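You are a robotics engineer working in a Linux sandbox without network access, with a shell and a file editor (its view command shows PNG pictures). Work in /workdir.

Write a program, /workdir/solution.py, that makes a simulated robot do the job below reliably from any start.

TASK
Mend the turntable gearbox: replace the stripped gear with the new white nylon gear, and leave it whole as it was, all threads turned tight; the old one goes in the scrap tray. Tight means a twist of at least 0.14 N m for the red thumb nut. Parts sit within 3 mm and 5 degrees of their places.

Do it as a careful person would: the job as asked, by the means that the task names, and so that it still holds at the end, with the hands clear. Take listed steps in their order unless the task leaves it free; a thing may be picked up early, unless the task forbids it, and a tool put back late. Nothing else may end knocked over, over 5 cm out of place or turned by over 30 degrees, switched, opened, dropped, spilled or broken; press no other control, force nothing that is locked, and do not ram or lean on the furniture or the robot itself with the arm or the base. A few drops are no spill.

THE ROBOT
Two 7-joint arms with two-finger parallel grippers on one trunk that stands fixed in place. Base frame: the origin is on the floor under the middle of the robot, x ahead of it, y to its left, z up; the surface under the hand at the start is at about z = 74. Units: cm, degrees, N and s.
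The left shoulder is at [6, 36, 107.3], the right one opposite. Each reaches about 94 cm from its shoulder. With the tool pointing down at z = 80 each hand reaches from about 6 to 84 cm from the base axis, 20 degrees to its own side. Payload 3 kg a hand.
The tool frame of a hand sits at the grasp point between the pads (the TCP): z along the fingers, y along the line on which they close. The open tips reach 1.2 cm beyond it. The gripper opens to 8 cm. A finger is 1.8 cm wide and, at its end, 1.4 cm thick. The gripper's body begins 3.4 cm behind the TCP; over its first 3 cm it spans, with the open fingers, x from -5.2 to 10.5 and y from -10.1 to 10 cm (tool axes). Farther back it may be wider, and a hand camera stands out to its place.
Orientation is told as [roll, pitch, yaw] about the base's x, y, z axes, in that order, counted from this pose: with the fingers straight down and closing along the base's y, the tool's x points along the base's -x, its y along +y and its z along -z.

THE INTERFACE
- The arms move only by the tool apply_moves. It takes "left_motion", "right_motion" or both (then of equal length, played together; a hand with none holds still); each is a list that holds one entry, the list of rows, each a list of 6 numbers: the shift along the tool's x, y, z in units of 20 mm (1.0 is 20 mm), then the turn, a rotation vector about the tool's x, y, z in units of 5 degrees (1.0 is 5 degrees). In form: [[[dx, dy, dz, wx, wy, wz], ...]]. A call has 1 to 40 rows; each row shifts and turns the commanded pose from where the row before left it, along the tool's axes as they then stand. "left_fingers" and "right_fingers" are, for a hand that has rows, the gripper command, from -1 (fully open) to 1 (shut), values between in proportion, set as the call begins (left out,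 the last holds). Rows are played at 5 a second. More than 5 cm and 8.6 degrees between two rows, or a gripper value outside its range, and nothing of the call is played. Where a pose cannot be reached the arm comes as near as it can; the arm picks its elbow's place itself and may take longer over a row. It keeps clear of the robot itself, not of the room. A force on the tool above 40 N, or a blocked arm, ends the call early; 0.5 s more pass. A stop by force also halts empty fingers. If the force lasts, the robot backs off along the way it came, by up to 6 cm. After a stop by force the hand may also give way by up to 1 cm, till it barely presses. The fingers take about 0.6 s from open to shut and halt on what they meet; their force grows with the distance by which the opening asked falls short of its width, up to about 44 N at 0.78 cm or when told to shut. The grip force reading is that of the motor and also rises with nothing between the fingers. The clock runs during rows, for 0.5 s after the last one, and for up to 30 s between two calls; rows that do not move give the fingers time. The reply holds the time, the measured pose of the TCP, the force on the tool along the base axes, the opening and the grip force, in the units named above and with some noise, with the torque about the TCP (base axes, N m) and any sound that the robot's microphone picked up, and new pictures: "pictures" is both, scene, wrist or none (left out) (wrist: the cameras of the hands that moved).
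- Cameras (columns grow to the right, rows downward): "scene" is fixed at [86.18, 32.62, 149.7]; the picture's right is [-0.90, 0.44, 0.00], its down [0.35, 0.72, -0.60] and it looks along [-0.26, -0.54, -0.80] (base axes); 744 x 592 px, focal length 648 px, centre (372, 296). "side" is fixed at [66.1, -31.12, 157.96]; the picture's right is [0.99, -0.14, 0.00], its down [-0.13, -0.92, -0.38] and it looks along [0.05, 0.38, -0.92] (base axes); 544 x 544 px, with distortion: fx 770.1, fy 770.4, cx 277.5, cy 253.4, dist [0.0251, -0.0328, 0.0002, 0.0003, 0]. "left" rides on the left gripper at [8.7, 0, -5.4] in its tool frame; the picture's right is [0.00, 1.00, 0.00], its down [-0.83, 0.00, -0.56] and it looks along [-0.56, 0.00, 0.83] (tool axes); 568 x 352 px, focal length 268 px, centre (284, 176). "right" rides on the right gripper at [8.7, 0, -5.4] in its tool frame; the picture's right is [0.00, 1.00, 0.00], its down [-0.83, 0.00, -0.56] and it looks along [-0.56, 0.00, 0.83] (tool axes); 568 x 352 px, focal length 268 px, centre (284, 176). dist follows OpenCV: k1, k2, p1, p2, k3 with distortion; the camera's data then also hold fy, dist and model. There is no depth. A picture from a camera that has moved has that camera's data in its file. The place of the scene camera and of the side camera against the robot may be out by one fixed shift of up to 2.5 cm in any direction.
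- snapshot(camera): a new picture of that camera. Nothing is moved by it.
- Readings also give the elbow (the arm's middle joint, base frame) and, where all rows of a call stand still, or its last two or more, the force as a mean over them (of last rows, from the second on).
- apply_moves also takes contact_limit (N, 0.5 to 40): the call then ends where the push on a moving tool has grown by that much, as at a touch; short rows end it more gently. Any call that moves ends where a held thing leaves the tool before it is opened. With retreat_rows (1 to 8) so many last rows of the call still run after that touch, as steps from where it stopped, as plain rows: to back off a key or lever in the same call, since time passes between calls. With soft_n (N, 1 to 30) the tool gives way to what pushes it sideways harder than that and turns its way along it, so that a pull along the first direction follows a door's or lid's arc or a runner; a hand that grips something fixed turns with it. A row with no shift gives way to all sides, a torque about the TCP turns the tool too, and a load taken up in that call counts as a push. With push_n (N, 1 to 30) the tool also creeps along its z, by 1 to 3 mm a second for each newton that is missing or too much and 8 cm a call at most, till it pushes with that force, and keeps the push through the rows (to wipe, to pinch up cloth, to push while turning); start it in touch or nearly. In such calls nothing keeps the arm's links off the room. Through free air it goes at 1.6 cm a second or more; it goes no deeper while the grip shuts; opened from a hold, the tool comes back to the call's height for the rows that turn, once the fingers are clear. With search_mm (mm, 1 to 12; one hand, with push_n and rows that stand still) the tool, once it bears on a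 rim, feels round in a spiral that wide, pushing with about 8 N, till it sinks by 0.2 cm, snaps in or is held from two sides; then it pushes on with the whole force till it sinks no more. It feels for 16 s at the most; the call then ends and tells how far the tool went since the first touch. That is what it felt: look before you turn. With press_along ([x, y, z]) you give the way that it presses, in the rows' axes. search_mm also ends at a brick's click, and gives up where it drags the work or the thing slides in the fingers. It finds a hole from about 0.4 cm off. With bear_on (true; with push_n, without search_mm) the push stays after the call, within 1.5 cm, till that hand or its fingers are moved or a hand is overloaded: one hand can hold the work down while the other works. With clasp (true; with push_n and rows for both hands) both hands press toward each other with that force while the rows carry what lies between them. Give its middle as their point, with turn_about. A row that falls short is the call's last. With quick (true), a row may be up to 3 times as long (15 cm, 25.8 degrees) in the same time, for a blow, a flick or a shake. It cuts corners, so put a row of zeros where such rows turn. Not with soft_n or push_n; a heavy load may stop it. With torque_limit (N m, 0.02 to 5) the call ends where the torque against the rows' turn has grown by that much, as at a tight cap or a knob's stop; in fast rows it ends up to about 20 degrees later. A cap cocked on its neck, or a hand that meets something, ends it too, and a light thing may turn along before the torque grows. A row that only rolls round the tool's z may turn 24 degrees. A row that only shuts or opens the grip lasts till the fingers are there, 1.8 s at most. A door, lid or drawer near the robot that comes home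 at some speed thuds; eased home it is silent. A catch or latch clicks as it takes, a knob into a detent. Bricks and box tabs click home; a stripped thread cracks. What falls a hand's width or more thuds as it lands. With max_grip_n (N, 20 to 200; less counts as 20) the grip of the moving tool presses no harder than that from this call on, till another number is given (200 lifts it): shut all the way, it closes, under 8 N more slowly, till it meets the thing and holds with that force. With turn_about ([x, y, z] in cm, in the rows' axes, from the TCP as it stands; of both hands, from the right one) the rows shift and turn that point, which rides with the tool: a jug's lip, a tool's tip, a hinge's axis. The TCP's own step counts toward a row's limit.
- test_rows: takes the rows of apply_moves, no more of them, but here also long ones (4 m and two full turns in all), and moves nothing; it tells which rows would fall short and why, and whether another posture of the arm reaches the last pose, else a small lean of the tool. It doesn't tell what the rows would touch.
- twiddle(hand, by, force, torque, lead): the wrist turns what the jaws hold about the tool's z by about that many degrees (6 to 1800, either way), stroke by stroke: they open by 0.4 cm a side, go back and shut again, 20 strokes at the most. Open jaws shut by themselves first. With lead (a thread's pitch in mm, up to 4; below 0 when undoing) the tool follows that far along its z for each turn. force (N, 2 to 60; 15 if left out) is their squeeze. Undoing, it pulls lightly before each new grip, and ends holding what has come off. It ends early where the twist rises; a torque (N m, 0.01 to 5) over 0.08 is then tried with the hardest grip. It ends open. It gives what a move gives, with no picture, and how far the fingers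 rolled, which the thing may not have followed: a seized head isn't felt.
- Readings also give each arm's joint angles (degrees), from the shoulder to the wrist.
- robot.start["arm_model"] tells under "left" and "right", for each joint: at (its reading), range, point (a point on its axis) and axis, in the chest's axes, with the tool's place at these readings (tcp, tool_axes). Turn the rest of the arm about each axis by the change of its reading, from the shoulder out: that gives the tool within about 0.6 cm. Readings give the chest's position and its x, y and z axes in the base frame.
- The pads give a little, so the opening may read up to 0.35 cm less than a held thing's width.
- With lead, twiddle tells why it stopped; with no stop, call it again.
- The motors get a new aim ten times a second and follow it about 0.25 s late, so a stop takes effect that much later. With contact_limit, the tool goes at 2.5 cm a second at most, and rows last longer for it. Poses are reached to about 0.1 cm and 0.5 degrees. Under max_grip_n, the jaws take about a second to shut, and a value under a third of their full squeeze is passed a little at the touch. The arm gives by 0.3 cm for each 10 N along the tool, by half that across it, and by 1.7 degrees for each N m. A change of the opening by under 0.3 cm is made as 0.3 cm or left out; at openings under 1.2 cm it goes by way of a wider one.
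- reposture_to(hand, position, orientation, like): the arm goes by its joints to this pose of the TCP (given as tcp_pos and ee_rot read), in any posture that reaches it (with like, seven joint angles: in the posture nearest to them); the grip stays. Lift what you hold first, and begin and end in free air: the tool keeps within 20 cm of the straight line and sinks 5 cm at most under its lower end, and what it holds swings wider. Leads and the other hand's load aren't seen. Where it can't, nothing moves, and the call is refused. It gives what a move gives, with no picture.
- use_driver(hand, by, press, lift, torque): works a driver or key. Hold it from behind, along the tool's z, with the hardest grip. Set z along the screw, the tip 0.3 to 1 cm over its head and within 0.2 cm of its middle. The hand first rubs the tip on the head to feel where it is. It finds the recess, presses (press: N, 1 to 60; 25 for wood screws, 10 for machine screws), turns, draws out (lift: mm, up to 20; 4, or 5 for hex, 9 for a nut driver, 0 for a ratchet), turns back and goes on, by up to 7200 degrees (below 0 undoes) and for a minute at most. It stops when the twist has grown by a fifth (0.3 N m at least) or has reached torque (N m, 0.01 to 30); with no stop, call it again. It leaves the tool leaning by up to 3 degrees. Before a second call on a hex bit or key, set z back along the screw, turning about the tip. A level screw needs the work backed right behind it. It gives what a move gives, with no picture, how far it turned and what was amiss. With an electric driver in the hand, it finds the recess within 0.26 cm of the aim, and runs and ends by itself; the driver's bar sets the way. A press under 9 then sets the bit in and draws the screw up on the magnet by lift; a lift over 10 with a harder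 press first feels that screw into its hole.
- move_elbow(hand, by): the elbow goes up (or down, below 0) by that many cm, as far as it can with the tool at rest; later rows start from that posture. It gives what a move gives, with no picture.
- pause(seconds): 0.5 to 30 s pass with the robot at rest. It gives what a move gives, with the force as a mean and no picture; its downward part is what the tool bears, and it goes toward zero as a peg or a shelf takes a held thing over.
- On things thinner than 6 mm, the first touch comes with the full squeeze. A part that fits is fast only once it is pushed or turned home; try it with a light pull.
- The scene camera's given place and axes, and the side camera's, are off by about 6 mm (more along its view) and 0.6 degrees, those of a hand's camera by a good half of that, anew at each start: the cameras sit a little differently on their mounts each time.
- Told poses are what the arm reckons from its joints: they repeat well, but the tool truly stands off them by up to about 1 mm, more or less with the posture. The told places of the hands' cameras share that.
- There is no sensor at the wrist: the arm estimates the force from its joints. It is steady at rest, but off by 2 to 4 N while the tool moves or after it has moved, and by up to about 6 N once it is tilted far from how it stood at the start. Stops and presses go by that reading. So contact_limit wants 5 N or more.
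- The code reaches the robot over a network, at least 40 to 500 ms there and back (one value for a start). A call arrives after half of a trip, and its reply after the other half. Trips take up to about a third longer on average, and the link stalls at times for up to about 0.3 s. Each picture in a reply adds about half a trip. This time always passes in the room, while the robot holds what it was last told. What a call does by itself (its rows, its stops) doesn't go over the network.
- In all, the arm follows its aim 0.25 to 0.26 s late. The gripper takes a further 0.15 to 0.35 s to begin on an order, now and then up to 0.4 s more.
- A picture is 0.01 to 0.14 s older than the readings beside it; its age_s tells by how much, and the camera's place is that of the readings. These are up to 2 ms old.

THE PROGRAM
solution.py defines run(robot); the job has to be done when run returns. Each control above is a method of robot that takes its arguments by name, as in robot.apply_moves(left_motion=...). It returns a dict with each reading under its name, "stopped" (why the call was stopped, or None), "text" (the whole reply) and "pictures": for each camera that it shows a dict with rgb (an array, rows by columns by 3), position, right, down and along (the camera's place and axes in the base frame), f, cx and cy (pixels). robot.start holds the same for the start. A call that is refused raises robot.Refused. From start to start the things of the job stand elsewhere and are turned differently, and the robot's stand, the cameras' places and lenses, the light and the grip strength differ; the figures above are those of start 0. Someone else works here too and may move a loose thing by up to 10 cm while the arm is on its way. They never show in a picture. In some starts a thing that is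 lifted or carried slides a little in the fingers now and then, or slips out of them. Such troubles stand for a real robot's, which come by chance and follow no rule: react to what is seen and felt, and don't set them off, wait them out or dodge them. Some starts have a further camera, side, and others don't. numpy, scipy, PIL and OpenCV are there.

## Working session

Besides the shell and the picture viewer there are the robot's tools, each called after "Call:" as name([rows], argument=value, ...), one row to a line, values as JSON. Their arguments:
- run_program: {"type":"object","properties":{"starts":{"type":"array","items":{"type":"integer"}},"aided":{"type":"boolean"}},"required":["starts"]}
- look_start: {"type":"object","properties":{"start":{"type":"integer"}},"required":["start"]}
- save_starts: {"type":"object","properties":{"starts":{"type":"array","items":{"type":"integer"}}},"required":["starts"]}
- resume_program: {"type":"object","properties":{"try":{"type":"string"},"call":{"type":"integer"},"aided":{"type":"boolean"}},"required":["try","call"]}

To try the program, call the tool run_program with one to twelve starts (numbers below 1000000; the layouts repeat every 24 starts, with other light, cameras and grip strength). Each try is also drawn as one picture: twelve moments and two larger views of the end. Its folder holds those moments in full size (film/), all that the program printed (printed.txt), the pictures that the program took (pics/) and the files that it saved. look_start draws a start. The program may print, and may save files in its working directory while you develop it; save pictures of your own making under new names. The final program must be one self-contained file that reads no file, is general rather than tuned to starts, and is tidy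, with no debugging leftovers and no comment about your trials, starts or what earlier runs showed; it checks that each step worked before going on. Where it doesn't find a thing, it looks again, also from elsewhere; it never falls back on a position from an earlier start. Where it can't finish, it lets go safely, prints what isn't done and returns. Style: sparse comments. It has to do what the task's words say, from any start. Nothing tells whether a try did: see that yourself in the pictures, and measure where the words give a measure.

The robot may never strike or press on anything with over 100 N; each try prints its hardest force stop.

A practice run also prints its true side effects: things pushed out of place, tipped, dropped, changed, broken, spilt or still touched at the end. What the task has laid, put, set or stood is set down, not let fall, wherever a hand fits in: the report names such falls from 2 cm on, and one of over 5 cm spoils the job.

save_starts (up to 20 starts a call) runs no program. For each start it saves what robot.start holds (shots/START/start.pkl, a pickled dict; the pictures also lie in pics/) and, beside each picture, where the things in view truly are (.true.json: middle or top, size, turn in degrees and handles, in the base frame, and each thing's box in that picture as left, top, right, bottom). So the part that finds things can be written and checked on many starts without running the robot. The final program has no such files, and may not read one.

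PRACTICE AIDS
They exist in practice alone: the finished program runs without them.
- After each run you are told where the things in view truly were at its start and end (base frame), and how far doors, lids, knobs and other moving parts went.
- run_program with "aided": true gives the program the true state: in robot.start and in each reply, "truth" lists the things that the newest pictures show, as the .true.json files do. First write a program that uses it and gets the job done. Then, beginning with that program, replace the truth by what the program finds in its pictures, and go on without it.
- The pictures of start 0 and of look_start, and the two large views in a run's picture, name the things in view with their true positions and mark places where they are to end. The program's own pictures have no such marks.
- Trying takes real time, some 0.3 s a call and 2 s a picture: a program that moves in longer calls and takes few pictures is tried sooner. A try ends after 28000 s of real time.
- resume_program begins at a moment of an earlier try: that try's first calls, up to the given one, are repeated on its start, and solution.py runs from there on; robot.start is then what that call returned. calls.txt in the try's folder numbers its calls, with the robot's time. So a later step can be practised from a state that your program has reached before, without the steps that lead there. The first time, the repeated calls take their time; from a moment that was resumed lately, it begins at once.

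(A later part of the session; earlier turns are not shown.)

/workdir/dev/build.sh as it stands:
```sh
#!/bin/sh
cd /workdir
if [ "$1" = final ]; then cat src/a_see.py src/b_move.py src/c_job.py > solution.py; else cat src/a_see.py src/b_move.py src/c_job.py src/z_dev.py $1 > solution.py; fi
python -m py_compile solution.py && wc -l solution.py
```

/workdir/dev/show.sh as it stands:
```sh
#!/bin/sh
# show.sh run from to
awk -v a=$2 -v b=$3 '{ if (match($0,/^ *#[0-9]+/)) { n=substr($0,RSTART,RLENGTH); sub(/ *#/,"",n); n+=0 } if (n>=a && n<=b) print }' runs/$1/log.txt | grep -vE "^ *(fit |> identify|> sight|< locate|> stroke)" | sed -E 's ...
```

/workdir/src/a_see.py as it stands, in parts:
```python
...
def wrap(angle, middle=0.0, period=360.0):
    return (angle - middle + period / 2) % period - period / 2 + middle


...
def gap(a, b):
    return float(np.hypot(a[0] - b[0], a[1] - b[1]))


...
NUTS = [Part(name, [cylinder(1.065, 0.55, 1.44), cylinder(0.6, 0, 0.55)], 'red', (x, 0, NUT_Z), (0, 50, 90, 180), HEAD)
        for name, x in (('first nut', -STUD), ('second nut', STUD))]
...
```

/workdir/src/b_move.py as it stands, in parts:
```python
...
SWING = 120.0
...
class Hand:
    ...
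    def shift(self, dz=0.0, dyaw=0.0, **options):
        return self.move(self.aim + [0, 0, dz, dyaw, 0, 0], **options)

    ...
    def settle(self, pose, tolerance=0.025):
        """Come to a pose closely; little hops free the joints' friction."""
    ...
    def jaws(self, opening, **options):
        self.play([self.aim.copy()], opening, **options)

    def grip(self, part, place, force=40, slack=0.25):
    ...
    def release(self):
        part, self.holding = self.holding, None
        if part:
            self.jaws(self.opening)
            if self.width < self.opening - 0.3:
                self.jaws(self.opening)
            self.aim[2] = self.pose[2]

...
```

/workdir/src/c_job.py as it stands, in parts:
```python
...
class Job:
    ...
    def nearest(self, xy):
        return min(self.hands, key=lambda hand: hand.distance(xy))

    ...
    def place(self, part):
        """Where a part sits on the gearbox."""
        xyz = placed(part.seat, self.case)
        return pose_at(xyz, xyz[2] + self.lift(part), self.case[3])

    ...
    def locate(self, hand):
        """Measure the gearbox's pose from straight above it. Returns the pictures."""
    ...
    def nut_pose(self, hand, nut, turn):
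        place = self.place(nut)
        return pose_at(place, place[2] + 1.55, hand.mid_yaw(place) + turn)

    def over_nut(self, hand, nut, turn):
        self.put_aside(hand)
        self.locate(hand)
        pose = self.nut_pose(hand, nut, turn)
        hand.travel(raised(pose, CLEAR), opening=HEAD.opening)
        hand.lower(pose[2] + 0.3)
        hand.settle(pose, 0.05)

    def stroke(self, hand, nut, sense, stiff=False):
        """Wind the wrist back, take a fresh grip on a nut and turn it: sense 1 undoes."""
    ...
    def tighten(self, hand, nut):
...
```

Call:
run_program(starts=[1,3,4,5,6,9,10,11], aided=true)

```text
start 1: the program ran to its end; ended at 1385 s after 737 calls; force stops 0; side effects: none; picture: runs/039_start1/film.png
truly, at the start (base frame, cm): gearbox case middle [66.6, -4.0, 77.4], turned -15.0 degrees; brass gear middle [63.2, -5.0, 78.4], turned -15.0 degrees; white nylon gear middle [78.6, 9.5, 75.0], turned 0.0 degrees; black gear middle [69.7, -6.7, 78.4], turned -15.0 degrees; gearbox cover middle [66.1, -5.8, 79.8], turned -15.0 degrees; red thumb nut middle [59.2, -3.9, 80.9], turned -15.0 degrees; red thumb nut middle [73.1, -7.6, 80.9], turned -15.0 degrees; stripped gear middle [66.4, -5.8, 78.4], turned -15.0 degrees; scrap tray top [71.9, -18.5, 74.4], turned -88.0 degrees; blue t-shirt middle [74.5, 28.4, 76.6], its own corners (two of the hem, then the upper outer ends) [[65.7, 33.1, 74.2], [77.3, 21.3, 74.2], [79.2, 23.5, 75.6], [72.3, 35.8, 74.1]], the middle of its top edge [85.2, 22.0, 74.8], 20% lying open; scrap tray middle [71.9, -18.5, 75.4], turned -88.0 degrees; orange t-shirt middle [76.5, -36.5, 76.6], its own corners (two of the hem, then the upper outer ends) [[77.9, -26.6, 74.2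], [70.8, -41.6, 74.2], [73.5, -42.6, 75.6], [82.7, -31.9, 74.1]], the middle of its top edge [74.1, -48.8, 74.8], 20% lying open
truly, at the end (base frame, cm): gearbox case middle [66.7, -3.9, 77.4], turned -14.0 degrees; brass gear middle [63.3, -4.9, 78.4], turned -14.0 degrees; white nylon gear middle [66.5, -5.7, 78.4], turned -104.0 degrees; black gear middle [69.8, -6.5, 78.4], turned -14.0 degrees; gearbox cover middle [66.2, -5.7, 79.8], turned -15.0 degrees; red thumb nut middle [59.3, -3.8, 80.9], turned -49.0 degrees; red thumb nut middle [73.2, -7.4, 80.9], turned -27.0 degrees; stripped gear middle [70.9, -18.4, 75.4], turned -15.0 degrees; scrap tray top [71.9, -18.5, 74.4], turned -88.0 degrees; blue t-shirt middle [74.5, 28.4, 76.6], its own corners (two of the hem, then the upper outer ends) [[65.7, 33.1, 74.2], [77.3, 21.3, 74.2], [79.2, 23.5, 75.6], [72.3, 35.8, 74.1]], the middle of its top edge [85.2, 22.0, 74.8], 20% lying open; orange t-shirt middle [76.5, -36.5, 76.6], its own corners (two of the hem, then the upper outer ends) [[77.9, -26.6, 74.2], [70.8, -41.6, 74.2], [73.5, -42.6, 75.6], [82.7, -31.9, 74.1]], the middle of its top edge [74.1, -48.8, 74.8], 20% lying open; scrap tray middle [71.9, -18.5, 75.4], turned -88.0 degrees; folded teal t-shirt middle [73.4, 53.1, 77.1], turned -89.0 degrees; folded teal t-shirt middle [73.7, 52.3, 75.0], turned -91.0 degrees
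T#381 seat: the new gear slipped out of the right hand

start 3: the program ran to its end; ended at 1821 s after 774 calls; force stops 0; side effects: none; picture: runs/039_start3/film.png
truly, at the start (base frame, cm): gearbox case middle [62.1, 3.8, 77.4], turned 58.0 degrees; brass gear middle [62.1, 0.3, 78.4], turned 58.0 degrees; white nylon gear middle [77.9, 7.6, 75.0], turned 14.0 degrees; black gear middle [65.6, 6.0, 78.4], turned 58.0 degrees; gearbox cover middle [63.7, 2.8, 79.8], turned 58.0 degrees; red thumb nut middle [59.9, -3.3, 80.9], turned 58.0 degrees; red thumb nut middle [67.5, 9.0, 80.9], turned 58.0 degrees; stripped gear middle [63.8, 3.1, 78.4], turned 58.0 degrees; scrap tray top [71.8, -16.4, 74.4], turned -21.0 degrees; orange t-shirt middle [76.5, -36.5, 76.6], its own corners (two of the hem, then the upper outer ends) [[77.9, -26.6, 74.2], [70.8, -41.6, 74.2], [73.5, -42.6, 75.6], [82.7, -31.9, 74.1]], the middle of its top edge [74.1, -48.8, 74.8], 20% lying open; scrap tray middle [71.8, -16.4, 75.4], turned -21.0 degrees; blue t-shirt middle [74.5, 28.4, 76.6], its own corners (two of the hem, then the upper outer ends) [[65.7, 33.1, 74.2], [77.3, 21.3, 74.2], [79.2, 23.5, 75.6], [72.3, 35.8, 74.1]], the middle of its top edge [85.2, 22.0, 74.8], 20% lying open
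truly, at the end (base frame, cm): gearbox case middle [62.1, 3.9, 77.4], turned 58.0 degrees; brass gear middle [62.1, 0.4, 78.4], turned 58.0 degrees; white nylon gear middle [63.8, 3.2, 78.4], turned -22.0 degrees; black gear middle [65.6, 6.1, 78.4], turned 58.0 degrees; gearbox cover middle [63.7, 3.0, 79.8], turned 58.0 degrees; red thumb nut middle [59.9, -3.2, 80.9], turned -87.0 degrees; red thumb nut middle [67.4, 9.1, 80.9], turned -55.0 degrees; stripped gear middle [71.8, -16.4, 75.4], turned -45.0 degrees; scrap tray top [71.8, -16.4, 74.4], turned -21.0 degrees; blue t-shirt middle [74.5, 28.4, 76.6], its own corners (two of the hem, then the upper outer ends) [[65.7, 33.1, 74.2], [77.3, 21.3, 74.2], [79.2, 23.5, 75.6], [72.3, 35.8, 74.1]], the middle of its top edge [85.2, 22.0, 74.8], 20% lying open; orange t-shirt middle [76.5, -36.5, 76.6], its own corners (two of the hem, then the upper outer ends) [[77.9, -26.6, 74.2], [70.8, -41.6, 74.2], [73.5, -42.6, 75.6], [82.7, -31.9, 74.1]], the middle of its top edge [74.1, -48.8, 74.8], 20% lying open; scrap tray middle [71.8, -16.4, 75.4], turned -21.0 degrees
T#463 start_nut: the first nut slipped out of the right hand
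undo torque [ 0.   -0.08 -0.09 -0.01  0.06  0.1   0.12 -0.09  0.1   0.02 -0.03 -0.19 -0.12 -0.01]
undo torque [ 0.   -0.1  -0.05 -0.04 -0.13 -0.15 -0.21 -0.19 -0.2  -0.15 -0.2  -0.17 -0.19 -0.21]

start 4: the program ran to its end; ended at 1587 s after 819 calls; force stops 0; side effects: none; picture: runs/039_start4/film.png
truly, at the start (base frame, cm): gearbox case middle [72.4, 6.7, 77.4], turned -32.0 degrees; brass gear middle [68.9, 6.7, 78.4], turned -32.0 degrees; white nylon gear middle [84.1, 21.1, 75.0], turned 13.0 degrees; black gear middle [74.6, 3.2, 78.4], turned -32.0 degrees; gearbox cover middle [71.5, 5.2, 79.8], turned -32.0 degrees; red thumb nut middle [65.3, 8.9, 80.9], turned -32.0 degrees; red thumb nut middle [77.6, 1.4, 80.9], turned -32.0 degrees; stripped gear middle [71.7, 5.0, 78.4], turned -32.0 degrees; scrap tray top [74.1, -12.0, 74.4], turned -106.0 degrees; scrap tray middle [74.1, -12.0, 75.4], turned -106.0 degrees; orange t-shirt middle [81.5, -26.5, 76.6], its own corners (two of the hem, then the upper outer ends) [[82.9, -16.6, 74.2], [75.8, -31.6, 74.2], [78.5, -32.6, 75.6], [87.7, -21.9, 74.1]], the middle of its top edge [79.1, -38.8, 74.8], 20% lying open
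truly, at the end (base frame, cm): gearbox case middle [72.5, 6.8, 77.4], turned -31.0 degrees; brass gear middle [69.0, 6.8, 78.4], turned -31.0 degrees; white nylon gear middle [71.8, 5.1, 78.4], turned -41.0 degrees; black gear middle [74.7, 3.3, 78.4], turned -31.0 degrees; gearbox cover middle [71.5, 5.2, 79.8], turned -31.0 degrees; red thumb nut middle [65.4, 8.9, 80.9], turned 169.0 degrees; red thumb nut middle [77.7, 1.5, 80.9], turned 46.0 degrees; stripped gear middle [73.9, -12.0, 75.4], turned -75.0 degrees; scrap tray top [74.1, -12.0, 74.4], turned -106.0 degrees; blue t-shirt middle [79.5, 38.4, 76.6], its own corners (two of the hem, then the upper outer ends) [[70.7, 43.1, 74.2], [82.3, 31.3, 74.2], [84.2, 33.5, 75.6], [77.3, 45.8, 74.1]], the middle of its top edge [90.2, 32.0, 74.8], 20% lying open; orange t-shirt middle [81.5, -26.5, 76.6], its own corners (two of the hem, then the upper outer ends) [[82.9, -16.6, 74.2], [75.8, -31.6, 74.2], [78.5, -32.6, 75.6], [87.7, -21.9, 74.1]], the middle of its top edge [79.1, -38.8, 74.8], 20% lying open; scrap tray middle [74.1, -12.0, 75.4], turned -106.0 degrees
T#279 set_down: the second nut slipped out of the left hand
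T#395 pick: the new gear has been moved

start 5: the program ran to its end; ended at 1486 s after 732 calls; force stops 0; side effects: none; picture: runs/039_start5/film.png
truly, at the start (base frame, cm): gearbox case middle [66.8, -9.7, 77.4], turned -17.0 degrees; brass gear middle [63.4, -10.6, 78.4], turned -17.0 degrees; white nylon gear middle [77.2, 7.3, 75.0], turned -25.0 degrees; black gear middle [69.9, -12.5, 78.4], turned -17.0 degrees; gearbox cover middle [66.3, -11.4, 79.8], turned -17.0 degrees; red thumb nut middle [59.4, -9.4, 80.9], turned -17.0 degrees; red thumb nut middle [73.2, -13.5, 80.9], turned -17.0 degrees; stripped gear middle [66.6, -11.5, 78.4], turned -17.0 degrees; scrap tray top [73.8, -24.7, 74.4], turned -93.0 degrees; orange t-shirt middle [76.5, -41.5, 76.6], its own corners (two of the hem, then the upper outer ends) [[77.9, -31.6, 74.2], [70.8, -46.6, 74.2], [73.5, -47.6, 75.6], [82.7, -36.9, 74.1]], the middle of its top edge [74.1, -53.8, 74.8], 20% lying open; scrap tray middle [73.8, -24.7, 75.4], turned -93.0 degrees; blue t-shirt middle [74.5, 23.4, 76.6], its own corners (two of the hem, then the upper outer ends) [[65.7, 28.1, 74.2], [77.3, 16.3, 74.2], [79.2, 18.5, 75.6], [72.3, 30.8, 74.1]], the middle of its top edge [85.2, 17.0, 74.8], 20% lying open; rack jaw middle [88.5, 2.5, 76.5], turned 165.0 degrees
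truly, at the end (base frame, cm): gearbox case middle [66.8, -9.7, 77.4], turned -16.0 degrees; brass gear middle [63.4, -10.5, 78.4], turned -16.0 degrees; white nylon gear middle [66.6, -11.4, 78.4], turned -77.0 degrees; black gear middle [69.8, -12.4, 78.4], turned -17.0 degrees; gearbox cover middle [66.2, -11.4, 79.8], turned -16.0 degrees; red thumb nut middle [59.4, -9.4, 80.9], turned -32.0 degrees; red thumb nut middle [73.2, -13.4, 80.9], turned -14.0 degrees; stripped gear middle [73.6, -25.7, 75.4], turned -75.0 degrees; scrap tray top [73.8, -24.7, 74.4], turned -93.0 degrees; folded teal t-shirt middle [73.4, 48.1, 77.1], turned -89.0 degrees; blue t-shirt middle [74.5, 23.4, 76.6], its own corners (two of the hem, then the upper outer ends) [[65.7, 28.1, 74.2], [77.3, 16.3, 74.2], [79.2, 18.5, 75.6], [72.3, 30.8, 74.1]], the middle of its top edge [85.2, 17.0, 74.8], 20% lying open; scrap tray middle [73.8, -24.7, 75.4], turned -93.0 degrees; orange t-shirt middle [76.5, -41.5, 76.6], its own corners (two of the hem, then the upper outer ends) [[77.9, -31.6, 74.2], [70.8, -46.6, 74.2], [73.5, -47.6, 75.6], [82.7, -36.9, 74.1]], the middle of its top edge [74.1, -53.8, 74.8], 20% lying open; folded teal t-shirt middle [73.7, 47.3, 75.0], turned -91.0 degrees
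T#393 locate: the cover slipped out of the left hand
undo torque [ 0.   -0.05 -0.05 -0.01  0.03 -0.01 -0.05 -0.05 -0.04 -0.02 -0.08 -0.02 -0.05 -0.13]
undo torque [ 0.   -0.07 -0.05 -0.1   0.15 -0.08  0.   -0.1  -0.11 -0.01 -0.02  0.03  0.13 -0.06]

start 6: the program ran to its end; ended at 1413 s after 663 calls; force stops 0; side effects: none; picture: runs/039_start6/film.png
truly, at the start (base frame, cm): gearbox case middle [69.3, 9.8, 77.4], turned 3.0 degrees; brass gear middle [66.4, 7.9, 78.4], turned 3.0 degrees; white nylon gear middle [79.7, 22.9, 75.0], turned -24.0 degrees; black gear middle [73.1, 8.2, 78.4], turned 3.0 degrees; gearbox cover middle [69.4, 8.0, 79.8], turned 3.0 degrees; red thumb nut middle [62.2, 7.7, 80.9], turned 3.0 degrees; red thumb nut middle [76.6, 8.3, 80.9], turned 3.0 degrees; stripped gear middle [69.7, 8.0, 78.4], turned 3.0 degrees; scrap tray top [77.7, -6.1, 74.4], turned 83.0 degrees; orange t-shirt middle [76.5, -26.5, 76.6], its own corners (two of the hem, then the upper outer ends) [[77.9, -16.6, 74.2], [70.8, -31.6, 74.2], [73.5, -32.6, 75.6], [82.7, -21.9, 74.1]], the middle of its top edge [74.1, -38.8, 74.8], 20% lying open; blue t-shirt middle [74.5, 38.4, 76.6], its own corners (two of the hem, then the upper outer ends) [[65.7, 43.1, 74.2], [77.3, 31.3, 74.2], [79.2, 33.5, 75.6], [72.3, 45.8, 74.1]], the middle of its top edge [85.2, 32.0, 74.8], 20% lying open; scrap tray middle [77.7, -6.1, 75.4], turned 83.0 degrees
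truly, at the end (base frame, cm): gearbox case middle [69.4, 9.9, 77.4], turned 1.0 degrees; brass gear middle [66.5, 8.1, 78.4], turned 1.0 degrees; white nylon gear middle [69.7, 8.2, 78.4], turned -78.0 degrees; black gear middle [73.1, 8.2, 78.4], turned 1.0 degrees; gearbox cover middle [69.4, 8.1, 79.8], turned 1.0 degrees; red thumb nut middle [62.2, 7.9, 80.9], turned 35.0 degrees; red thumb nut middle [76.6, 8.3, 80.9], turned 12.0 degrees; stripped gear middle [77.9, -6.0, 75.4], turned 2.0 degrees; scrap tray top [77.7, -6.1, 74.4], turned 83.0 degrees; blue t-shirt middle [74.5, 38.4, 76.6], its own corners (two of the hem, then the upper outer ends) [[65.7, 43.1, 74.2], [77.3, 31.3, 74.2], [79.2, 33.5, 75.6], [72.3, 45.8, 74.1]], the middle of its top edge [85.2, 32.0, 74.8], 20% lying open; orange t-shirt middle [76.5, -26.5, 76.6], its own corners (two of the hem, then the upper outer ends) [[77.9, -16.6, 74.2], [70.8, -31.6, 74.2], [73.5, -32.6, 75.6], [82.7, -21.9, 74.1]], the middle of its top edge [74.1, -38.8, 74.8], 20% lying open; folded teal t-shirt middle [73.4, 63.1, 77.1], turned -89.0 degrees; folded teal t-shirt middle [73.7, 62.3, 75.0], turned -91.0 degrees
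T#259 set_down: the new gear slipped out of the left hand

start 9: the program ran to its end; ended at 1611 s after 878 calls; force stops 0; side effects: none; picture: runs/039_start9/film.png
truly, at the start (base frame, cm): gearbox case middle [64.3, -3.7, 77.4], turned 21.0 degrees; brass gear middle [62.1, -6.5, 78.4], turned 21.0 degrees; white nylon gear middle [77.8, 13.9, 75.0], turned 25.0 degrees; black gear middle [68.4, -4.1, 78.4], turned 21.0 degrees; gearbox cover middle [64.9, -5.4, 79.8], turned 21.0 degrees; red thumb nut middle [58.2, -8.0, 80.9], turned 21.0 degrees; red thumb nut middle [71.6, -2.8, 80.9], turned 21.0 degrees; stripped gear middle [65.2, -5.3, 78.4], turned 21.0 degrees; scrap tray top [69.0, -22.2, 74.4], turned -96.0 degrees; blue t-shirt middle [74.5, 28.4, 76.6], its own corners (two of the hem, then the upper outer ends) [[65.7, 33.1, 74.2], [77.3, 21.3, 74.2], [79.2, 23.5, 75.6], [72.3, 35.8, 74.1]], the middle of its top edge [85.2, 22.0, 74.8], 20% lying open; rack jaw middle [88.5, 7.5, 76.5], turned 165.0 degrees; scrap tray middle [69.0, -22.2, 75.4], turned -96.0 degrees; orange t-shirt middle [76.5, -36.5, 76.6], its own corners (two of the hem, then the upper outer ends) [[77.9, -26.6, 74.2], [70.8, -41.6, 74.2], [73.5, -42.6, 75.6], [82.7, -31.9, 74.1]], the middle of its top edge [74.1, -48.8, 74.8], 20% lying open; folded teal t-shirt middle [73.4, 53.1, 77.1], turned -89.0 degrees; folded teal t-shirt middle [73.7, 52.3, 75.0], turned -91.0 degrees
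truly, at the end (base frame, cm): gearbox case middle [64.3, -3.8, 77.4], turned 21.0 degrees; brass gear middle [62.2, -6.5, 78.4], turned 21.0 degrees; white nylon gear middle [65.2, -5.3, 78.4], turned -9.0 degrees; black gear middle [68.4, -4.1, 78.4], turned 21.0 degrees; gearbox cover middle [65.0, -5.5, 79.8], turned 21.0 degrees; red thumb nut middle [58.3, -8.0, 80.9], turned -111.0 degrees; red thumb nut middle [71.7, -2.9, 80.9], turned -159.0 degrees; stripped gear middle [68.8, -22.2, 75.4], turned -60.0 degrees; scrap tray top [69.0, -22.2, 74.4], turned -96.0 degrees; scrap tray middle [69.0, -22.2, 75.4], turned -96.0 degrees; blue t-shirt middle [74.5, 28.4, 76.6], its own corners (two of the hem, then the upper outer ends) [[65.7, 33.1, 74.2], [77.3, 21.3, 74.2], [79.2, 23.5, 75.6], [72.3, 35.8, 74.1]], the middle of its top edge [85.2, 22.0, 74.8], 20% lying open; orange t-shirt middle [76.5, -36.5, 76.6], its own corners (two of the hem, then the upper outer ends) [[77.9, -26.6, 74.2], [70.8, -41.6, 74.2], [73.5, -42.6, 75.6], [82.7, -31.9, 74.1]], the middle of its top edge [74.1, -48.8, 74.8], 20% lying open; folded teal t-shirt middle [73.4, 53.1, 77.1], turned -89.0 degrees; folded teal t-shirt middle [73.7, 52.3, 75.0], turned -91.0 degrees
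T#569 start_nut: the second nut slipped out of the right hand
undo torque [ 0.   -0.27 -0.23 -0.25 -0.26 -0.21 -0.19 -0.2  -0.06 -0.11 -0.21 -0.14 -0.17 -0.1 ]
undo torque [ 0.   -0.1  -0.3  -0.11 -0.16 -0.08 -0.23 -0.17 -0.13 -0.27 -0.15 -0.37 -0.16 -0.19]

start 10: the program ran to its end; ended at 1627 s after 816 calls; force stops 0; side effects: none; picture: runs/039_start10/film.png
truly, at the start (base frame, cm): gearbox case middle [74.3, -4.9, 77.4], turned 0.0 degrees; brass gear middle [71.3, -6.7, 78.4], turned 0.0 degrees; white nylon gear middle [81.1, 8.6, 75.0], turned 1.0 degrees; black gear middle [78.0, -6.7, 78.4], turned 0.0 degrees; gearbox cover middle [74.3, -6.7, 79.8], turned 0.0 degrees; red thumb nut middle [67.1, -6.7, 80.9], turned 0.0 degrees; red thumb nut middle [81.5, -6.7, 80.9], turned 0.0 degrees; stripped gear middle [74.6, -6.7, 78.4], turned 0.0 degrees; scrap tray top [75.3, -18.1, 74.4], turned -96.0 degrees; blue t-shirt middle [79.5, 28.4, 76.6], its own corners (two of the hem, then the upper outer ends) [[70.7, 33.1, 74.2], [82.3, 21.3, 74.2], [84.2, 23.5, 75.6], [77.3, 35.8, 74.1]], the middle of its top edge [90.2, 22.0, 74.8], 20% lying open; rack jaw middle [93.5, 7.5, 76.5], turned 165.0 degrees; scrap tray middle [75.3, -18.1, 75.4], turned -96.0 degrees
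truly, at the end (base frame, cm): gearbox case middle [74.3, -4.9, 77.4], turned 0.0 degrees; brass gear middle [71.3, -6.7, 78.4], turned 0.0 degrees; white nylon gear middle [74.6, -6.7, 78.4], turned -30.0 degrees; black gear middle [78.0, -6.7, 78.4], turned 0.0 degrees; gearbox cover middle [74.4, -6.7, 79.8], turned 0.0 degrees; red thumb nut middle [67.1, -6.7, 80.9], turned -19.0 degrees; red thumb nut middle [81.5, -6.7, 80.9], turned -24.0 degrees; stripped gear middle [75.1, -18.1, 75.4], turned -15.0 degrees; scrap tray top [75.3, -18.1, 74.4], turned -96.0 degrees; blue t-shirt middle [79.5, 28.4, 76.6], its own corners (two of the hem, then the upper outer ends) [[70.7, 33.1, 74.2], [82.3, 21.3, 74.2], [84.2, 23.5, 75.6], [77.3, 35.8, 74.1]], the middle of its top edge [90.2, 22.0, 74.8], 20% lying open; scrap tray middle [75.3, -18.1, 75.4], turned -96.0 degrees; orange t-shirt middle [81.5, -36.5, 76.6], its own corners (two of the hem, then the upper outer ends) [[82.9, -26.6, 74.2], [75.8, -41.6, 74.2], [78.5, -42.6, 75.6], [87.7, -31.9, 74.1]], the middle of its top edge [79.1, -48.8, 74.8], 20% lying open; folded teal t-shirt middle [78.4, 53.1, 77.1], turned -89.0 degrees; folded teal t-shirt middle [78.7, 52.3, 75.0], turned -91.0 degrees
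T#350 take_cover_off: the cover slipped out of the left hand

start 11: the program ran to its end; ended at 1576 s after 826 calls; force stops 0; side effects: none; picture: runs/039_start11/film.png
truly, at the start (base frame, cm): gearbox case middle [72.6, -8.9, 77.4], turned 34.0 degrees; brass gear middle [71.1, -12.1, 78.4], turned 34.0 degrees; white nylon gear middle [79.4, 5.0, 75.0], turned -14.0 degrees; black gear middle [76.7, -8.3, 78.4], turned 34.0 degrees; gearbox cover middle [73.6, -10.4, 79.8], turned 34.0 degrees; red thumb nut middle [67.6, -14.4, 80.9], turned 34.0 degrees; red thumb nut middle [79.6, -6.4, 80.9], turned 34.0 degrees; stripped gear middle [73.9, -10.2, 78.4], turned 34.0 degrees; scrap tray top [74.1, -28.5, 74.4], turned -88.0 degrees; scrap tray middle [74.1, -28.5, 75.4], turned -88.0 degrees; orange t-shirt middle [81.5, -41.5, 76.6], its own corners (two of the hem, then the upper outer ends) [[82.9, -31.6, 74.2], [75.8, -46.6, 74.2], [78.5, -47.6, 75.6], [87.7, -36.9, 74.1]], the middle of its top edge [79.1, -53.8, 74.8], 20% lying open; blue t-shirt middle [79.5, 23.4, 76.6], its own corners (two of the hem, then the upper outer ends) [[70.7, 28.1, 74.2], [82.3, 16.3, 74.2], [84.2, 18.5, 75.6], [77.3, 30.8, 74.1]], the middle of its top edge [90.2, 17.0, 74.8], 20% lying open; folded teal t-shirt middle [78.4, 48.1, 77.1], turned -89.0 degrees; folded teal t-shirt middle [78.7, 47.3, 75.0], turned -91.0 degrees
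truly, at the end (base frame, cm): gearbox case middle [72.6, -8.9, 77.4], turned 34.0 degrees; brass gear middle [71.1, -12.0, 78.4], turned 34.0 degrees; white nylon gear middle [73.9, -10.2, 78.4], turned -56.0 degrees; black gear middle [76.7, -8.3, 78.4], turned 34.0 degrees; gearbox cover middle [73.6, -10.4, 79.8], turned 34.0 degrees; red thumb nut middle [67.6, -14.4, 80.9], turned -74.0 degrees; red thumb nut middle [79.6, -6.4, 80.9], turned -108.0 degrees; stripped gear middle [74.0, -28.4, 75.4], turned -60.0 degrees; scrap tray top [74.1, -28.5, 74.4], turned -88.0 degrees; scrap tray middle [74.1, -28.5, 75.4], turned -88.0 degrees; folded teal t-shirt middle [78.4, 48.1, 77.1], turned -89.0 degrees; blue t-shirt middle [79.5, 23.4, 76.6], its own corners (two of the hem, then the upper outer ends) [[70.7, 28.1, 74.2], [82.3, 16.3, 74.2], [84.2, 18.5, 75.6], [77.3, 30.8, 74.1]], the middle of its top edge [90.2, 17.0, 74.8], 20% lying open; orange t-shirt middle [81.5, -41.5, 76.6], its own corners (two of the hem, then the upper outer ends) [[82.9, -31.6, 74.2], [75.8, -46.6, 74.2], [78.5, -47.6, 75.6], [87.7, -36.9, 74.1]], the middle of its top edge [79.1, -53.8, 74.8], 20% lying open; folded teal t-shirt middle [78.7, 47.3, 75.0], turned -91.0 degrees
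T#189 set_down: the first nut slipped out of the right hand
```

```bash
cd /workdir && cat > dev/f_tight.py <<'EOF'

def _rel(job, hand, nut):
    tr = hand.robot.snapshot(camera='scene')['truth'] + hand.robot.snapshot(camera=hand.name)['truth']
    c = [x for x in tr if x['name'] == 'gearbox case'][0]
    n = [x for x in tr if x['name'] == 'red thumb nut' and gap(x['centre'], job.place(nut)) < 1]
    return round(wrap(n[0]['yaw'] - c['yaw'])) if n else None
def _tq(hand, n=12):
    v = [hand.robot.pause(seconds=0.5)[hand.name + '_torque'][2] for _ in range(n)]
    return np.mean(v), np.std(v)
def _test(self):
    for nut in NUTS:
        hand = self.nearest(self.place(nut))
        self.over_nut(hand, nut, -SWING)
        out = []
        tw = hand.twiddle
        def twiddle(**o):
            r = tw(**o); out.append('tw%d:%s' % (r[1], _rel(self, hand, nut))); return r
        hand.twiddle = twiddle
        for k in range(2):
            out.append('| %s' % _rel(self, hand, nut))
            self.stroke(hand, nut, 1, stiff=True)
            self.tighten(hand, nut)
            out.append('end:%s' % _rel(self, hand, nut))
        del hand.twiddle
        hand.settle(self.nut_pose(hand, nut, 0), 0.05)
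        hand.grip(nut, self.place(nut))
        z = _tq(hand); t = []
        for d in (-2, -2, 5, 2, 2, 3, 5, 5, 10, 10, 20):
            hand.shift(0, d, turn=1.0); t.append('%s:%.2f' % (_rel(self, hand, nut), _tq(hand)[0] - z[0]))
        hand.release(); hand.shift(2.0)
        print(hand.name[0], ' '.join(out)); print('  sd %.2f' % z[1], ' '.join(t))
def _steps(self):
    yield 'a', self.prepare
    yield 'b', partial(_test, self)
Job.steps = _steps
EOF
dev/build.sh dev/f_tight.py
```

```text
1574 solution.py
```

Call:
run_program(starts=[5,9], aided=true)

```text
start 5: the program ran to its end; ended at 1490 s after 691 calls; force stops 0; side effects: none; picture: runs/040_start5/film.png
truly, at the start (base frame, cm): gearbox case middle [66.8, -9.7, 77.4], turned -17.0 degrees; brass gear middle [63.4, -10.6, 78.4], turned -17.0 degrees; white nylon gear middle [77.2, 7.3, 75.0], turned -25.0 degrees; black gear middle [69.9, -12.5, 78.4], turned -17.0 degrees; gearbox cover middle [66.3, -11.4, 79.8], turned -17.0 degrees; red thumb nut middle [59.4, -9.4, 80.9], turned -17.0 degrees; red thumb nut middle [73.2, -13.5, 80.9], turned -17.0 degrees; stripped gear middle [66.6, -11.5, 78.4], turned -17.0 degrees; scrap tray top [73.8, -24.7, 74.4], turned -93.0 degrees; orange t-shirt middle [76.5, -41.5, 76.6], its own corners (two of the hem, then the upper outer ends) [[77.9, -31.6, 74.2], [70.8, -46.6, 74.2], [73.5, -47.6, 75.6], [82.7, -36.9, 74.1]], the middle of its top edge [74.1, -53.8, 74.8], 20% lying open; scrap tray middle [73.8, -24.7, 75.4], turned -93.0 degrees; blue t-shirt middle [74.5, 23.4, 76.6], its own corners (two of the hem, then the upper outer ends) [[65.7, 28.1, 74.2], [77.3, 16.3, 74.2], [79.2, 18.5, 75.6], [72.3, 30.8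, 74.1]], the middle of its top edge [85.2, 17.0, 74.8], 20% lying open; rack jaw middle [88.5, 2.5, 76.5], turned 165.0 degrees
truly, at the end (base frame, cm): gearbox case middle [59.7, -10.4, 77.4], turned 156.0 degrees; brass gear middle [63.1, -10.0, 78.4], turned 160.0 degrees; white nylon gear middle [77.2, 7.3, 75.0], turned -25.0 degrees; black gear middle [57.0, -7.3, 78.4], turned 157.0 degrees; gearbox cover middle [60.4, -8.8, 79.8], turned 156.0 degrees; red thumb nut middle [67.0, -11.7, 80.9], turned 178.0 degrees; red thumb nut middle [53.8, -5.9, 80.9], turned -170.0 degrees; stripped gear middle [60.2, -8.7, 78.4], turned 156.0 degrees; scrap tray top [73.8, -24.7, 74.4], turned -93.0 degrees; folded teal t-shirt middle [73.4, 48.1, 77.1], turned -89.0 degrees; blue t-shirt middle [74.5, 23.4, 76.6], its own corners (two of the hem, then the upper outer ends) [[65.7, 28.1, 74.2], [77.3, 16.3, 74.2], [79.2, 18.5, 75.6], [72.3, 30.8, 74.1]], the middle of its top edge [85.2, 17.0, 74.8], 20% lying open; scrap tray middle [73.8, -24.7, 75.4], turned -93.0 degrees; orange t-shirt middle [76.5, -41.5, 76.6], its own corners (two of the hem, then the upper outer ends) [[77.9, -31.6, 74.2], [70.8, -46.6, 74.2], [73.5, -47.6, 75.6], [82.7, -36.9, 74.1]], the middle of its top edge [74.1, -53.8, 74.8], 20% lying open; folded teal t-shirt middle [73.7, 47.3, 75.0], turned -91.0 degrees
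T#140 tighten: the first nut does not get tight
T#145 locate: the right hand was stopped: stopped in row 5 (right hand): the held th
r | 0 tw274:-19 tw23:-20 end:-28 | -28 tw223:-17 tw64:-19 tw81:-21 tw124:-22 tw2:-22 end:-27
  sd 0.05 -26:0.04 -27:0.11 -26:-0.06 -24:-0.08 -21:-0.09 -18:-0.03 -13:0.07 -8:-0.04 3:0.00 13:-0.04 33:-0.04
r | -22 tw235:-19 tw424:-22 end:-24 | -24 tw224:-25 tw205:-26 tw85:-27 tw64:-27 tw48:-27 end:-28
  sd 0.07 -29:0.05 -29:-0.01 -29:-0.02 -29:-0.08 -28:-0.10 -28:-0.13 -24:-0.17 -19:-0.19 -9:-0.19 2:-0.17 22:-0.14

start 9: the program ran to its end; ended at 832 s after 572 calls; force stops 0; side effects: none; picture: runs/040_start9/film.png
truly, at the start (base frame, cm): gearbox case middle [64.3, -3.7, 77.4], turned 21.0 degrees; brass gear middle [62.1, -6.5, 78.4], turned 21.0 degrees; white nylon gear middle [77.8, 13.9, 75.0], turned 25.0 degrees; black gear middle [68.4, -4.1, 78.4], turned 21.0 degrees; gearbox cover middle [64.9, -5.4, 79.8], turned 21.0 degrees; red thumb nut middle [58.2, -8.0, 80.9], turned 21.0 degrees; red thumb nut middle [71.6, -2.8, 80.9], turned 21.0 degrees; stripped gear middle [65.2, -5.3, 78.4], turned 21.0 degrees; scrap tray top [69.0, -22.2, 74.4], turned -96.0 degrees; blue t-shirt middle [74.5, 28.4, 76.6], its own corners (two of the hem, then the upper outer ends) [[65.7, 33.1, 74.2], [77.3, 21.3, 74.2], [79.2, 23.5, 75.6], [72.3, 35.8, 74.1]], the middle of its top edge [85.2, 22.0, 74.8], 20% lying open; rack jaw middle [88.5, 7.5, 76.5], turned 165.0 degrees; scrap tray middle [69.0, -22.2, 75.4], turned -96.0 degrees; orange t-shirt middle [76.5, -36.5, 76.6], its own corners (two of the hem, then the upper outer ends) [[77.9, -26.6, 74.2], [70.8, -41.6, 74.2], [73.5, -42.6, 75.6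], [82.7, -31.9, 74.1]], the middle of its top edge [74.1, -48.8, 74.8], 20% lying open; folded teal t-shirt middle [73.4, 53.1, 77.1], turned -89.0 degrees; folded teal t-shirt middle [73.7, 52.3, 75.0], turned -91.0 degrees
truly, at the end (base frame, cm): gearbox case middle [64.1, -3.8, 77.4], turned 22.0 degrees; brass gear middle [61.9, -6.6, 78.4], turned 22.0 degrees; white nylon gear middle [77.8, 13.9, 75.0], turned 25.0 degrees; black gear middle [68.1, -4.2, 78.4], turned 22.0 degrees; gearbox cover middle [64.7, -5.6, 79.8], turned 22.0 degrees; red thumb nut middle [58.0, -8.2, 80.9], turned 50.0 degrees; red thumb nut middle [71.4, -2.9, 80.9], turned 49.0 degrees; stripped gear middle [65.0, -5.4, 78.4], turned 22.0 degrees; scrap tray top [69.0, -22.2, 74.4], turned -96.0 degrees; scrap tray middle [69.0, -22.2, 75.4], turned -96.0 degrees; blue t-shirt middle [74.5, 28.4, 76.6], its own corners (two of the hem, then the upper outer ends) [[65.7, 33.1, 74.2], [77.3, 21.3, 74.2], [79.2, 23.5, 75.6], [72.3, 35.8, 74.1]], the middle of its top edge [85.2, 22.0, 74.8], 20% lying open; orange t-shirt middle [76.5, -36.5, 76.6], its own corners (two of the hem, then the upper outer ends) [[77.9, -26.6, 74.2], [70.8, -41.6, 74.2], [73.5, -42.6, 75.6], [82.7, -31.9, 74.1]], the middle of its top edge [74.1, -48.8, 74.8], 20% lying open; folded teal t-shirt middle [73.4, 53.1, 77.1], turned -89.0 degrees; folded teal t-shirt middle [73.7, 52.3, 75.0], turned -91.0 degrees
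r | 0 tw234:-23 tw2:-23 end:-33 | -33 tw216:-20 tw42:-22 end:-31
  sd 0.07 -30:0.07 -31:0.16 -29:0.10 -27:0.08 -25:0.05 -22:0.06 -18:0.08 -12:0.06 -2:0.05 8:0.05 28:0.07
r | 0 tw255:-23 tw2:-24 end:-31 | -31 tw229:-20 tw1:-23 end:-31
  sd 0.05 -31:0.08 -31:0.14 -30:-0.00 -29:-0.06 -26:-0.08 -24:-0.00 -19:0.04 -14:0.02 -3:-0.02 7:-0.02 27:0.08
```

```bash
cd /workdir && dev/show.sh 040_start5 112 150 260 | grep -v PIC | cut -c1-250; grep -h twiddle runs/040_start5/log.txt | sed -E 's/.*lead=1.00//' | sed -E 's/[0-9]+\.0/N/; s/strokes: [0-9]+//' | sort | uniq -c
```

```text
#115 274 r [59.28, -9.39, 81.68] [0.2, 0.1, -48.8] F -0.4 -1.3 -1.8 w 3.56 0.0 
#116 275 r [59.25, -9.41, 81.68] [0.2, 0.1, -48.6] F -2.4 -2.9 -0.6 w 2.06 36.2 max_grip_n=40.00 fingers=1.00 
#117 278 r [59.28, -9.31, 81.66] [0.0, 0.0, -3.7] F -0.4 0.4 -0.1 w 2.06 36.5 
#118 281 r [59.05, -9.29, 81.76] [0.0, -0.2, -168.1] F -4.6 1.2 0.2 w 2.06 36.0 
> tighten right first nut
#119 282 r [59.06, -9.3, 81.77] [0.1, -0.2, -168.0] F 2.6 -0.6 0.6 w 3.56 0.0 fingers=0.10 
#120 284 r [59.26, -9.38, 81.86] [0.0, -0.4, 71.0] F 1.0 0.4 -0.1 w 3.56 0.1 
#121 286 r [59.27, -9.34, 81.81] [0.2, 0.2, 72.0] F 0.9 -1.4 -1.1 w 3.56 0.0 
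#122 287 r [59.26, -9.35, 81.82] [0.2, 0.2, 71.5] F 2.1 0.3 0.7 w 3.56 0.0 
#123 315 r twiddle [59.18, -9.25, 81.77] [0.0, -0.4, 42.1] F 1.4 -0.7 -2.0 w 3.28 0.0 by=720.00 force=25.00 torque=0.20 lead=1.00 fingers rolled: 269.0 | strokes: 4 | stopped: the twist at the wrist rose to the torque asked for
#126 354 r twiddle [59.18, -9.29, 81.77] [-0.1, -0.5, -6.4] F -0.1 1.8 -1.9 w 3.28 0.1 by=720.00 force=25.00 torque=0.20 lead=1.00 fingers rolled: 212.0 | strokes: 6 | stopped: the twist at the wrist rose to the torque asked for
#129 373 r twiddle [59.13, -9.29, 81.8] [0.2, 0.1, -97.7] F 0.7 -0.6 -0.6 w 3.28 0.1 by=720.00 force=25.00 torque=0.20 lead=1.00 fingers rolled: 82.0 | strokes: 3 | stopped: the twist at the wrist rose to the torque asked for
#132 439 r twiddle [58.86, -9.37, 81.87] [-0.2, 0.3, -135.5] F 1.0 0.2 -0.3 w 3.36 0.1 by=720.00 force=25.00 torque=0.20 lead=1.00 fingers rolled: 372.0 | strokes: 8
#135 467 r twiddle [58.87, -9.37, 81.87] [-0.1, 0.3, -135.6] F 1.8 0.2 -0.1 w 2.06 21.9 by=720.00 force=25.00 torque=0.20 lead=1.00 fingers rolled: 2.0 | strokes: 5 | stopped: the arm has no room for the strokes
#138 496 r twiddle [58.85, -9.35, 81.92] [0.0, 0.3, -135.7] F 0.3 -0.5 -0.7 w 2.04 21.4 by=720.00 force=25.00 torque=0.20 lead=1.00 fingers rolled: 2.0 | strokes: 5 | stopped: the arm has no room for the strokes
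TROUBLE tighten the first nut does not get tight
> back_off
#141 498 r [58.77, -9.15, 85.51] [-0.7, 0.2, -135.3] F 1.3 0.1 -13.4 w 2.08 38.9 
> over_nut right first nut -120.00
> locate right
#142 507 r [66.19, -11.32, 86.03] [-0.7, 0.2, 73.3] F 0.5 3.1 -9.8 w 2.06 37.8 
#145 510 r [66.2, -11.35, 85.99] [0.0, 0.1, 13.2] F -0.3 -1.3 -0.5 w 0.0 19.0 STOP 5 the held thing left the tool; the commanded pose is now the measured one
TROUBLE locate the right hand was stopped: STOP 5 the held thing left the tool; the commanded pose is now the measured one
> back_off
> over_nut right first nut -120.00
> locate right
#146 512 r [66.21, -11.33, 85.99] [0.2, 0.0, 73.9] F 0.6 0.3 -1.1 w 0.0 18.4 
#149 515 r [66.2, -11.3, 85.97] [0.0, -0.2, -16.4] F -0.7 0.2 -1.0 w 0.0 19.1 
      1  fingers rolled: N | 
      2  fingers rolled: N |  | stopped: the arm has no room for the strokes
     21  fingers rolled: N |  | stopped: the twist at the wrist rose to the torque asked for
```

```bash
cd /workdir && for r in runs/03[5689]_* runs/030_*; do echo -n "$(basename $r | cut -c1-3,10-):"; grep -h "max_grip_n=40" $r/log.txt | head -1 | sed -E 's/.* w [0-9.]+ ([0-9.]+) .*/\1/' | tr '\n' ' '; grep -h twiddle $r/log.txt | sed -E 's/.*rolled: ([0-9]+).*(torque asked|no room|rose).*/\1t/; s/.*rolled: ([0-9]+).*/\1-/' | tr '\n' ' '; echo; done | sort -t: -k2 -n | cut -c1-90
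```

```text
03037:34.1 274t 1t 265t 2t 
03623:34.7 235t 17t 250t 2t 
03029:34.8 235t 2t 411t 22t 
03035:34.9 264t 2t 270t 1t 
03517:35.0 316t 22t 255t 17t 
03840:35.1 264t 1t 254t 115t 2t 
03844:35.2 264t 2t 333t 2t 
03032:35.7 
03846:36.1 274t 303- 76t 17t 320t 95t 85t 65t 78t 
0395:36.1 248t 2t 285t 192t 22t 
0393:36.2 720- 174t 2t 276t 460t 
03842:36.3 424t 21t 404t 2t 
0396:37.2 248t 1t 254t 1t 
03033:38.0 260t 165t 22t 255t 2t 
03038:38.3 559t 1t 255t 157t 2t 
0362:38.3 264t 63t 64t 22t 1t 178t 179t 356t 292t 283- 1t 2t 
03522:38.6 235t 164t 2t 255t 2t 
03619:38.7 425t 2t 298t 22t 
0368:38.9 276t 23t 270t 83t 142t 699- 2t 85t 
03030:39.1 
03841:39.1 250t 18t 270t 22t 
03519:39.2 265t 21t 270t 105t 16t 
03036:39.3 272t 22t 254t 187t 127t 63t 
03845:39.3 260t 61t 225t 22t 276t 2t 
03843:39.5 264t 1t 270t 22t 
0391:40.2 295t 2t 255t 22t 
0394:40.4 276t 2t 266t 18t 
03034:40.8 
0399:41.2 249t 1t 254t 15t 
03911:41.3 275t 63t 17t 270t 115t 16t 
03839:42.0 235t 2t 255t 1t 
03615:43.2 250t 2t 276t 1t 
03515:43.4 274t 2t 254t 1t 
03910:43.5 264t 334t 212t 394t 123t 44t 
03513:43.6 
03031:43.8 265t 42t 270t 160- 178t 88t 
03020:44.1 290t 35t 264t 64t 41t 
03613:44.1 459t 22t 251t 155t 75t 103t 42t 
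03028:44.2 235t 21t 255t 1t 
03520:44.3 264t 142t 23t 270t 21t 
```

```bash
cd /workdir && cat > dev/f_tight.py <<'EOF'

def _rel(job, hand, nut):
    tr = hand.robot.snapshot(camera='scene')['truth'] + hand.robot.snapshot(camera=hand.name)['truth']
    c = [x for x in tr if x['name'] == 'gearbox case'][0]
    n = [x for x in tr if x['name'] == 'red thumb nut' and gap(x['centre'], job.place(nut)) < 1]
    return round(wrap(n[0]['yaw'] - c['yaw'])) if n else None
def _test(self):
    for nut, force in zip(NUTS, (25, 45)):
        hand = self.nearest(self.place(nut))
        self.over_nut(hand, nut, -SWING)
        out = []
        for T in (0.05, 0.09, 0.12, 0.14, 0.17, 0.2, 0.09, 0.12, 0.14, 0.17, 0.2, 0.25):
            self.locate(hand); self.undone[nut] = 0
            self.over_nut(hand, nut, -60)
            hand.grip(nut, self.place(nut)); hand.shift(0, 120, turn=5); hand.release()
            hand.settle(self.nut_pose(hand, nut, 0) + [0, 0, 0.1, 0, 0, 0], 0.05)
            s, r = hand.twiddle(by=400, force=force, torque=T, lead=1.0)
            hand.jaws(3.6)
            out.append('%.2f:%s(%d%s)' % (T, _rel(self, hand, nut), r, 't' if 'torque' in s else s[:9]))
        print(force, ' '.join(out))
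def _steps(self):
    yield 'a', self.prepare
    yield 'b', partial(_test, self)
Job.steps = _steps
EOF
dev/build.sh dev/f_tight.py
```

```text
1563 solution.py
```

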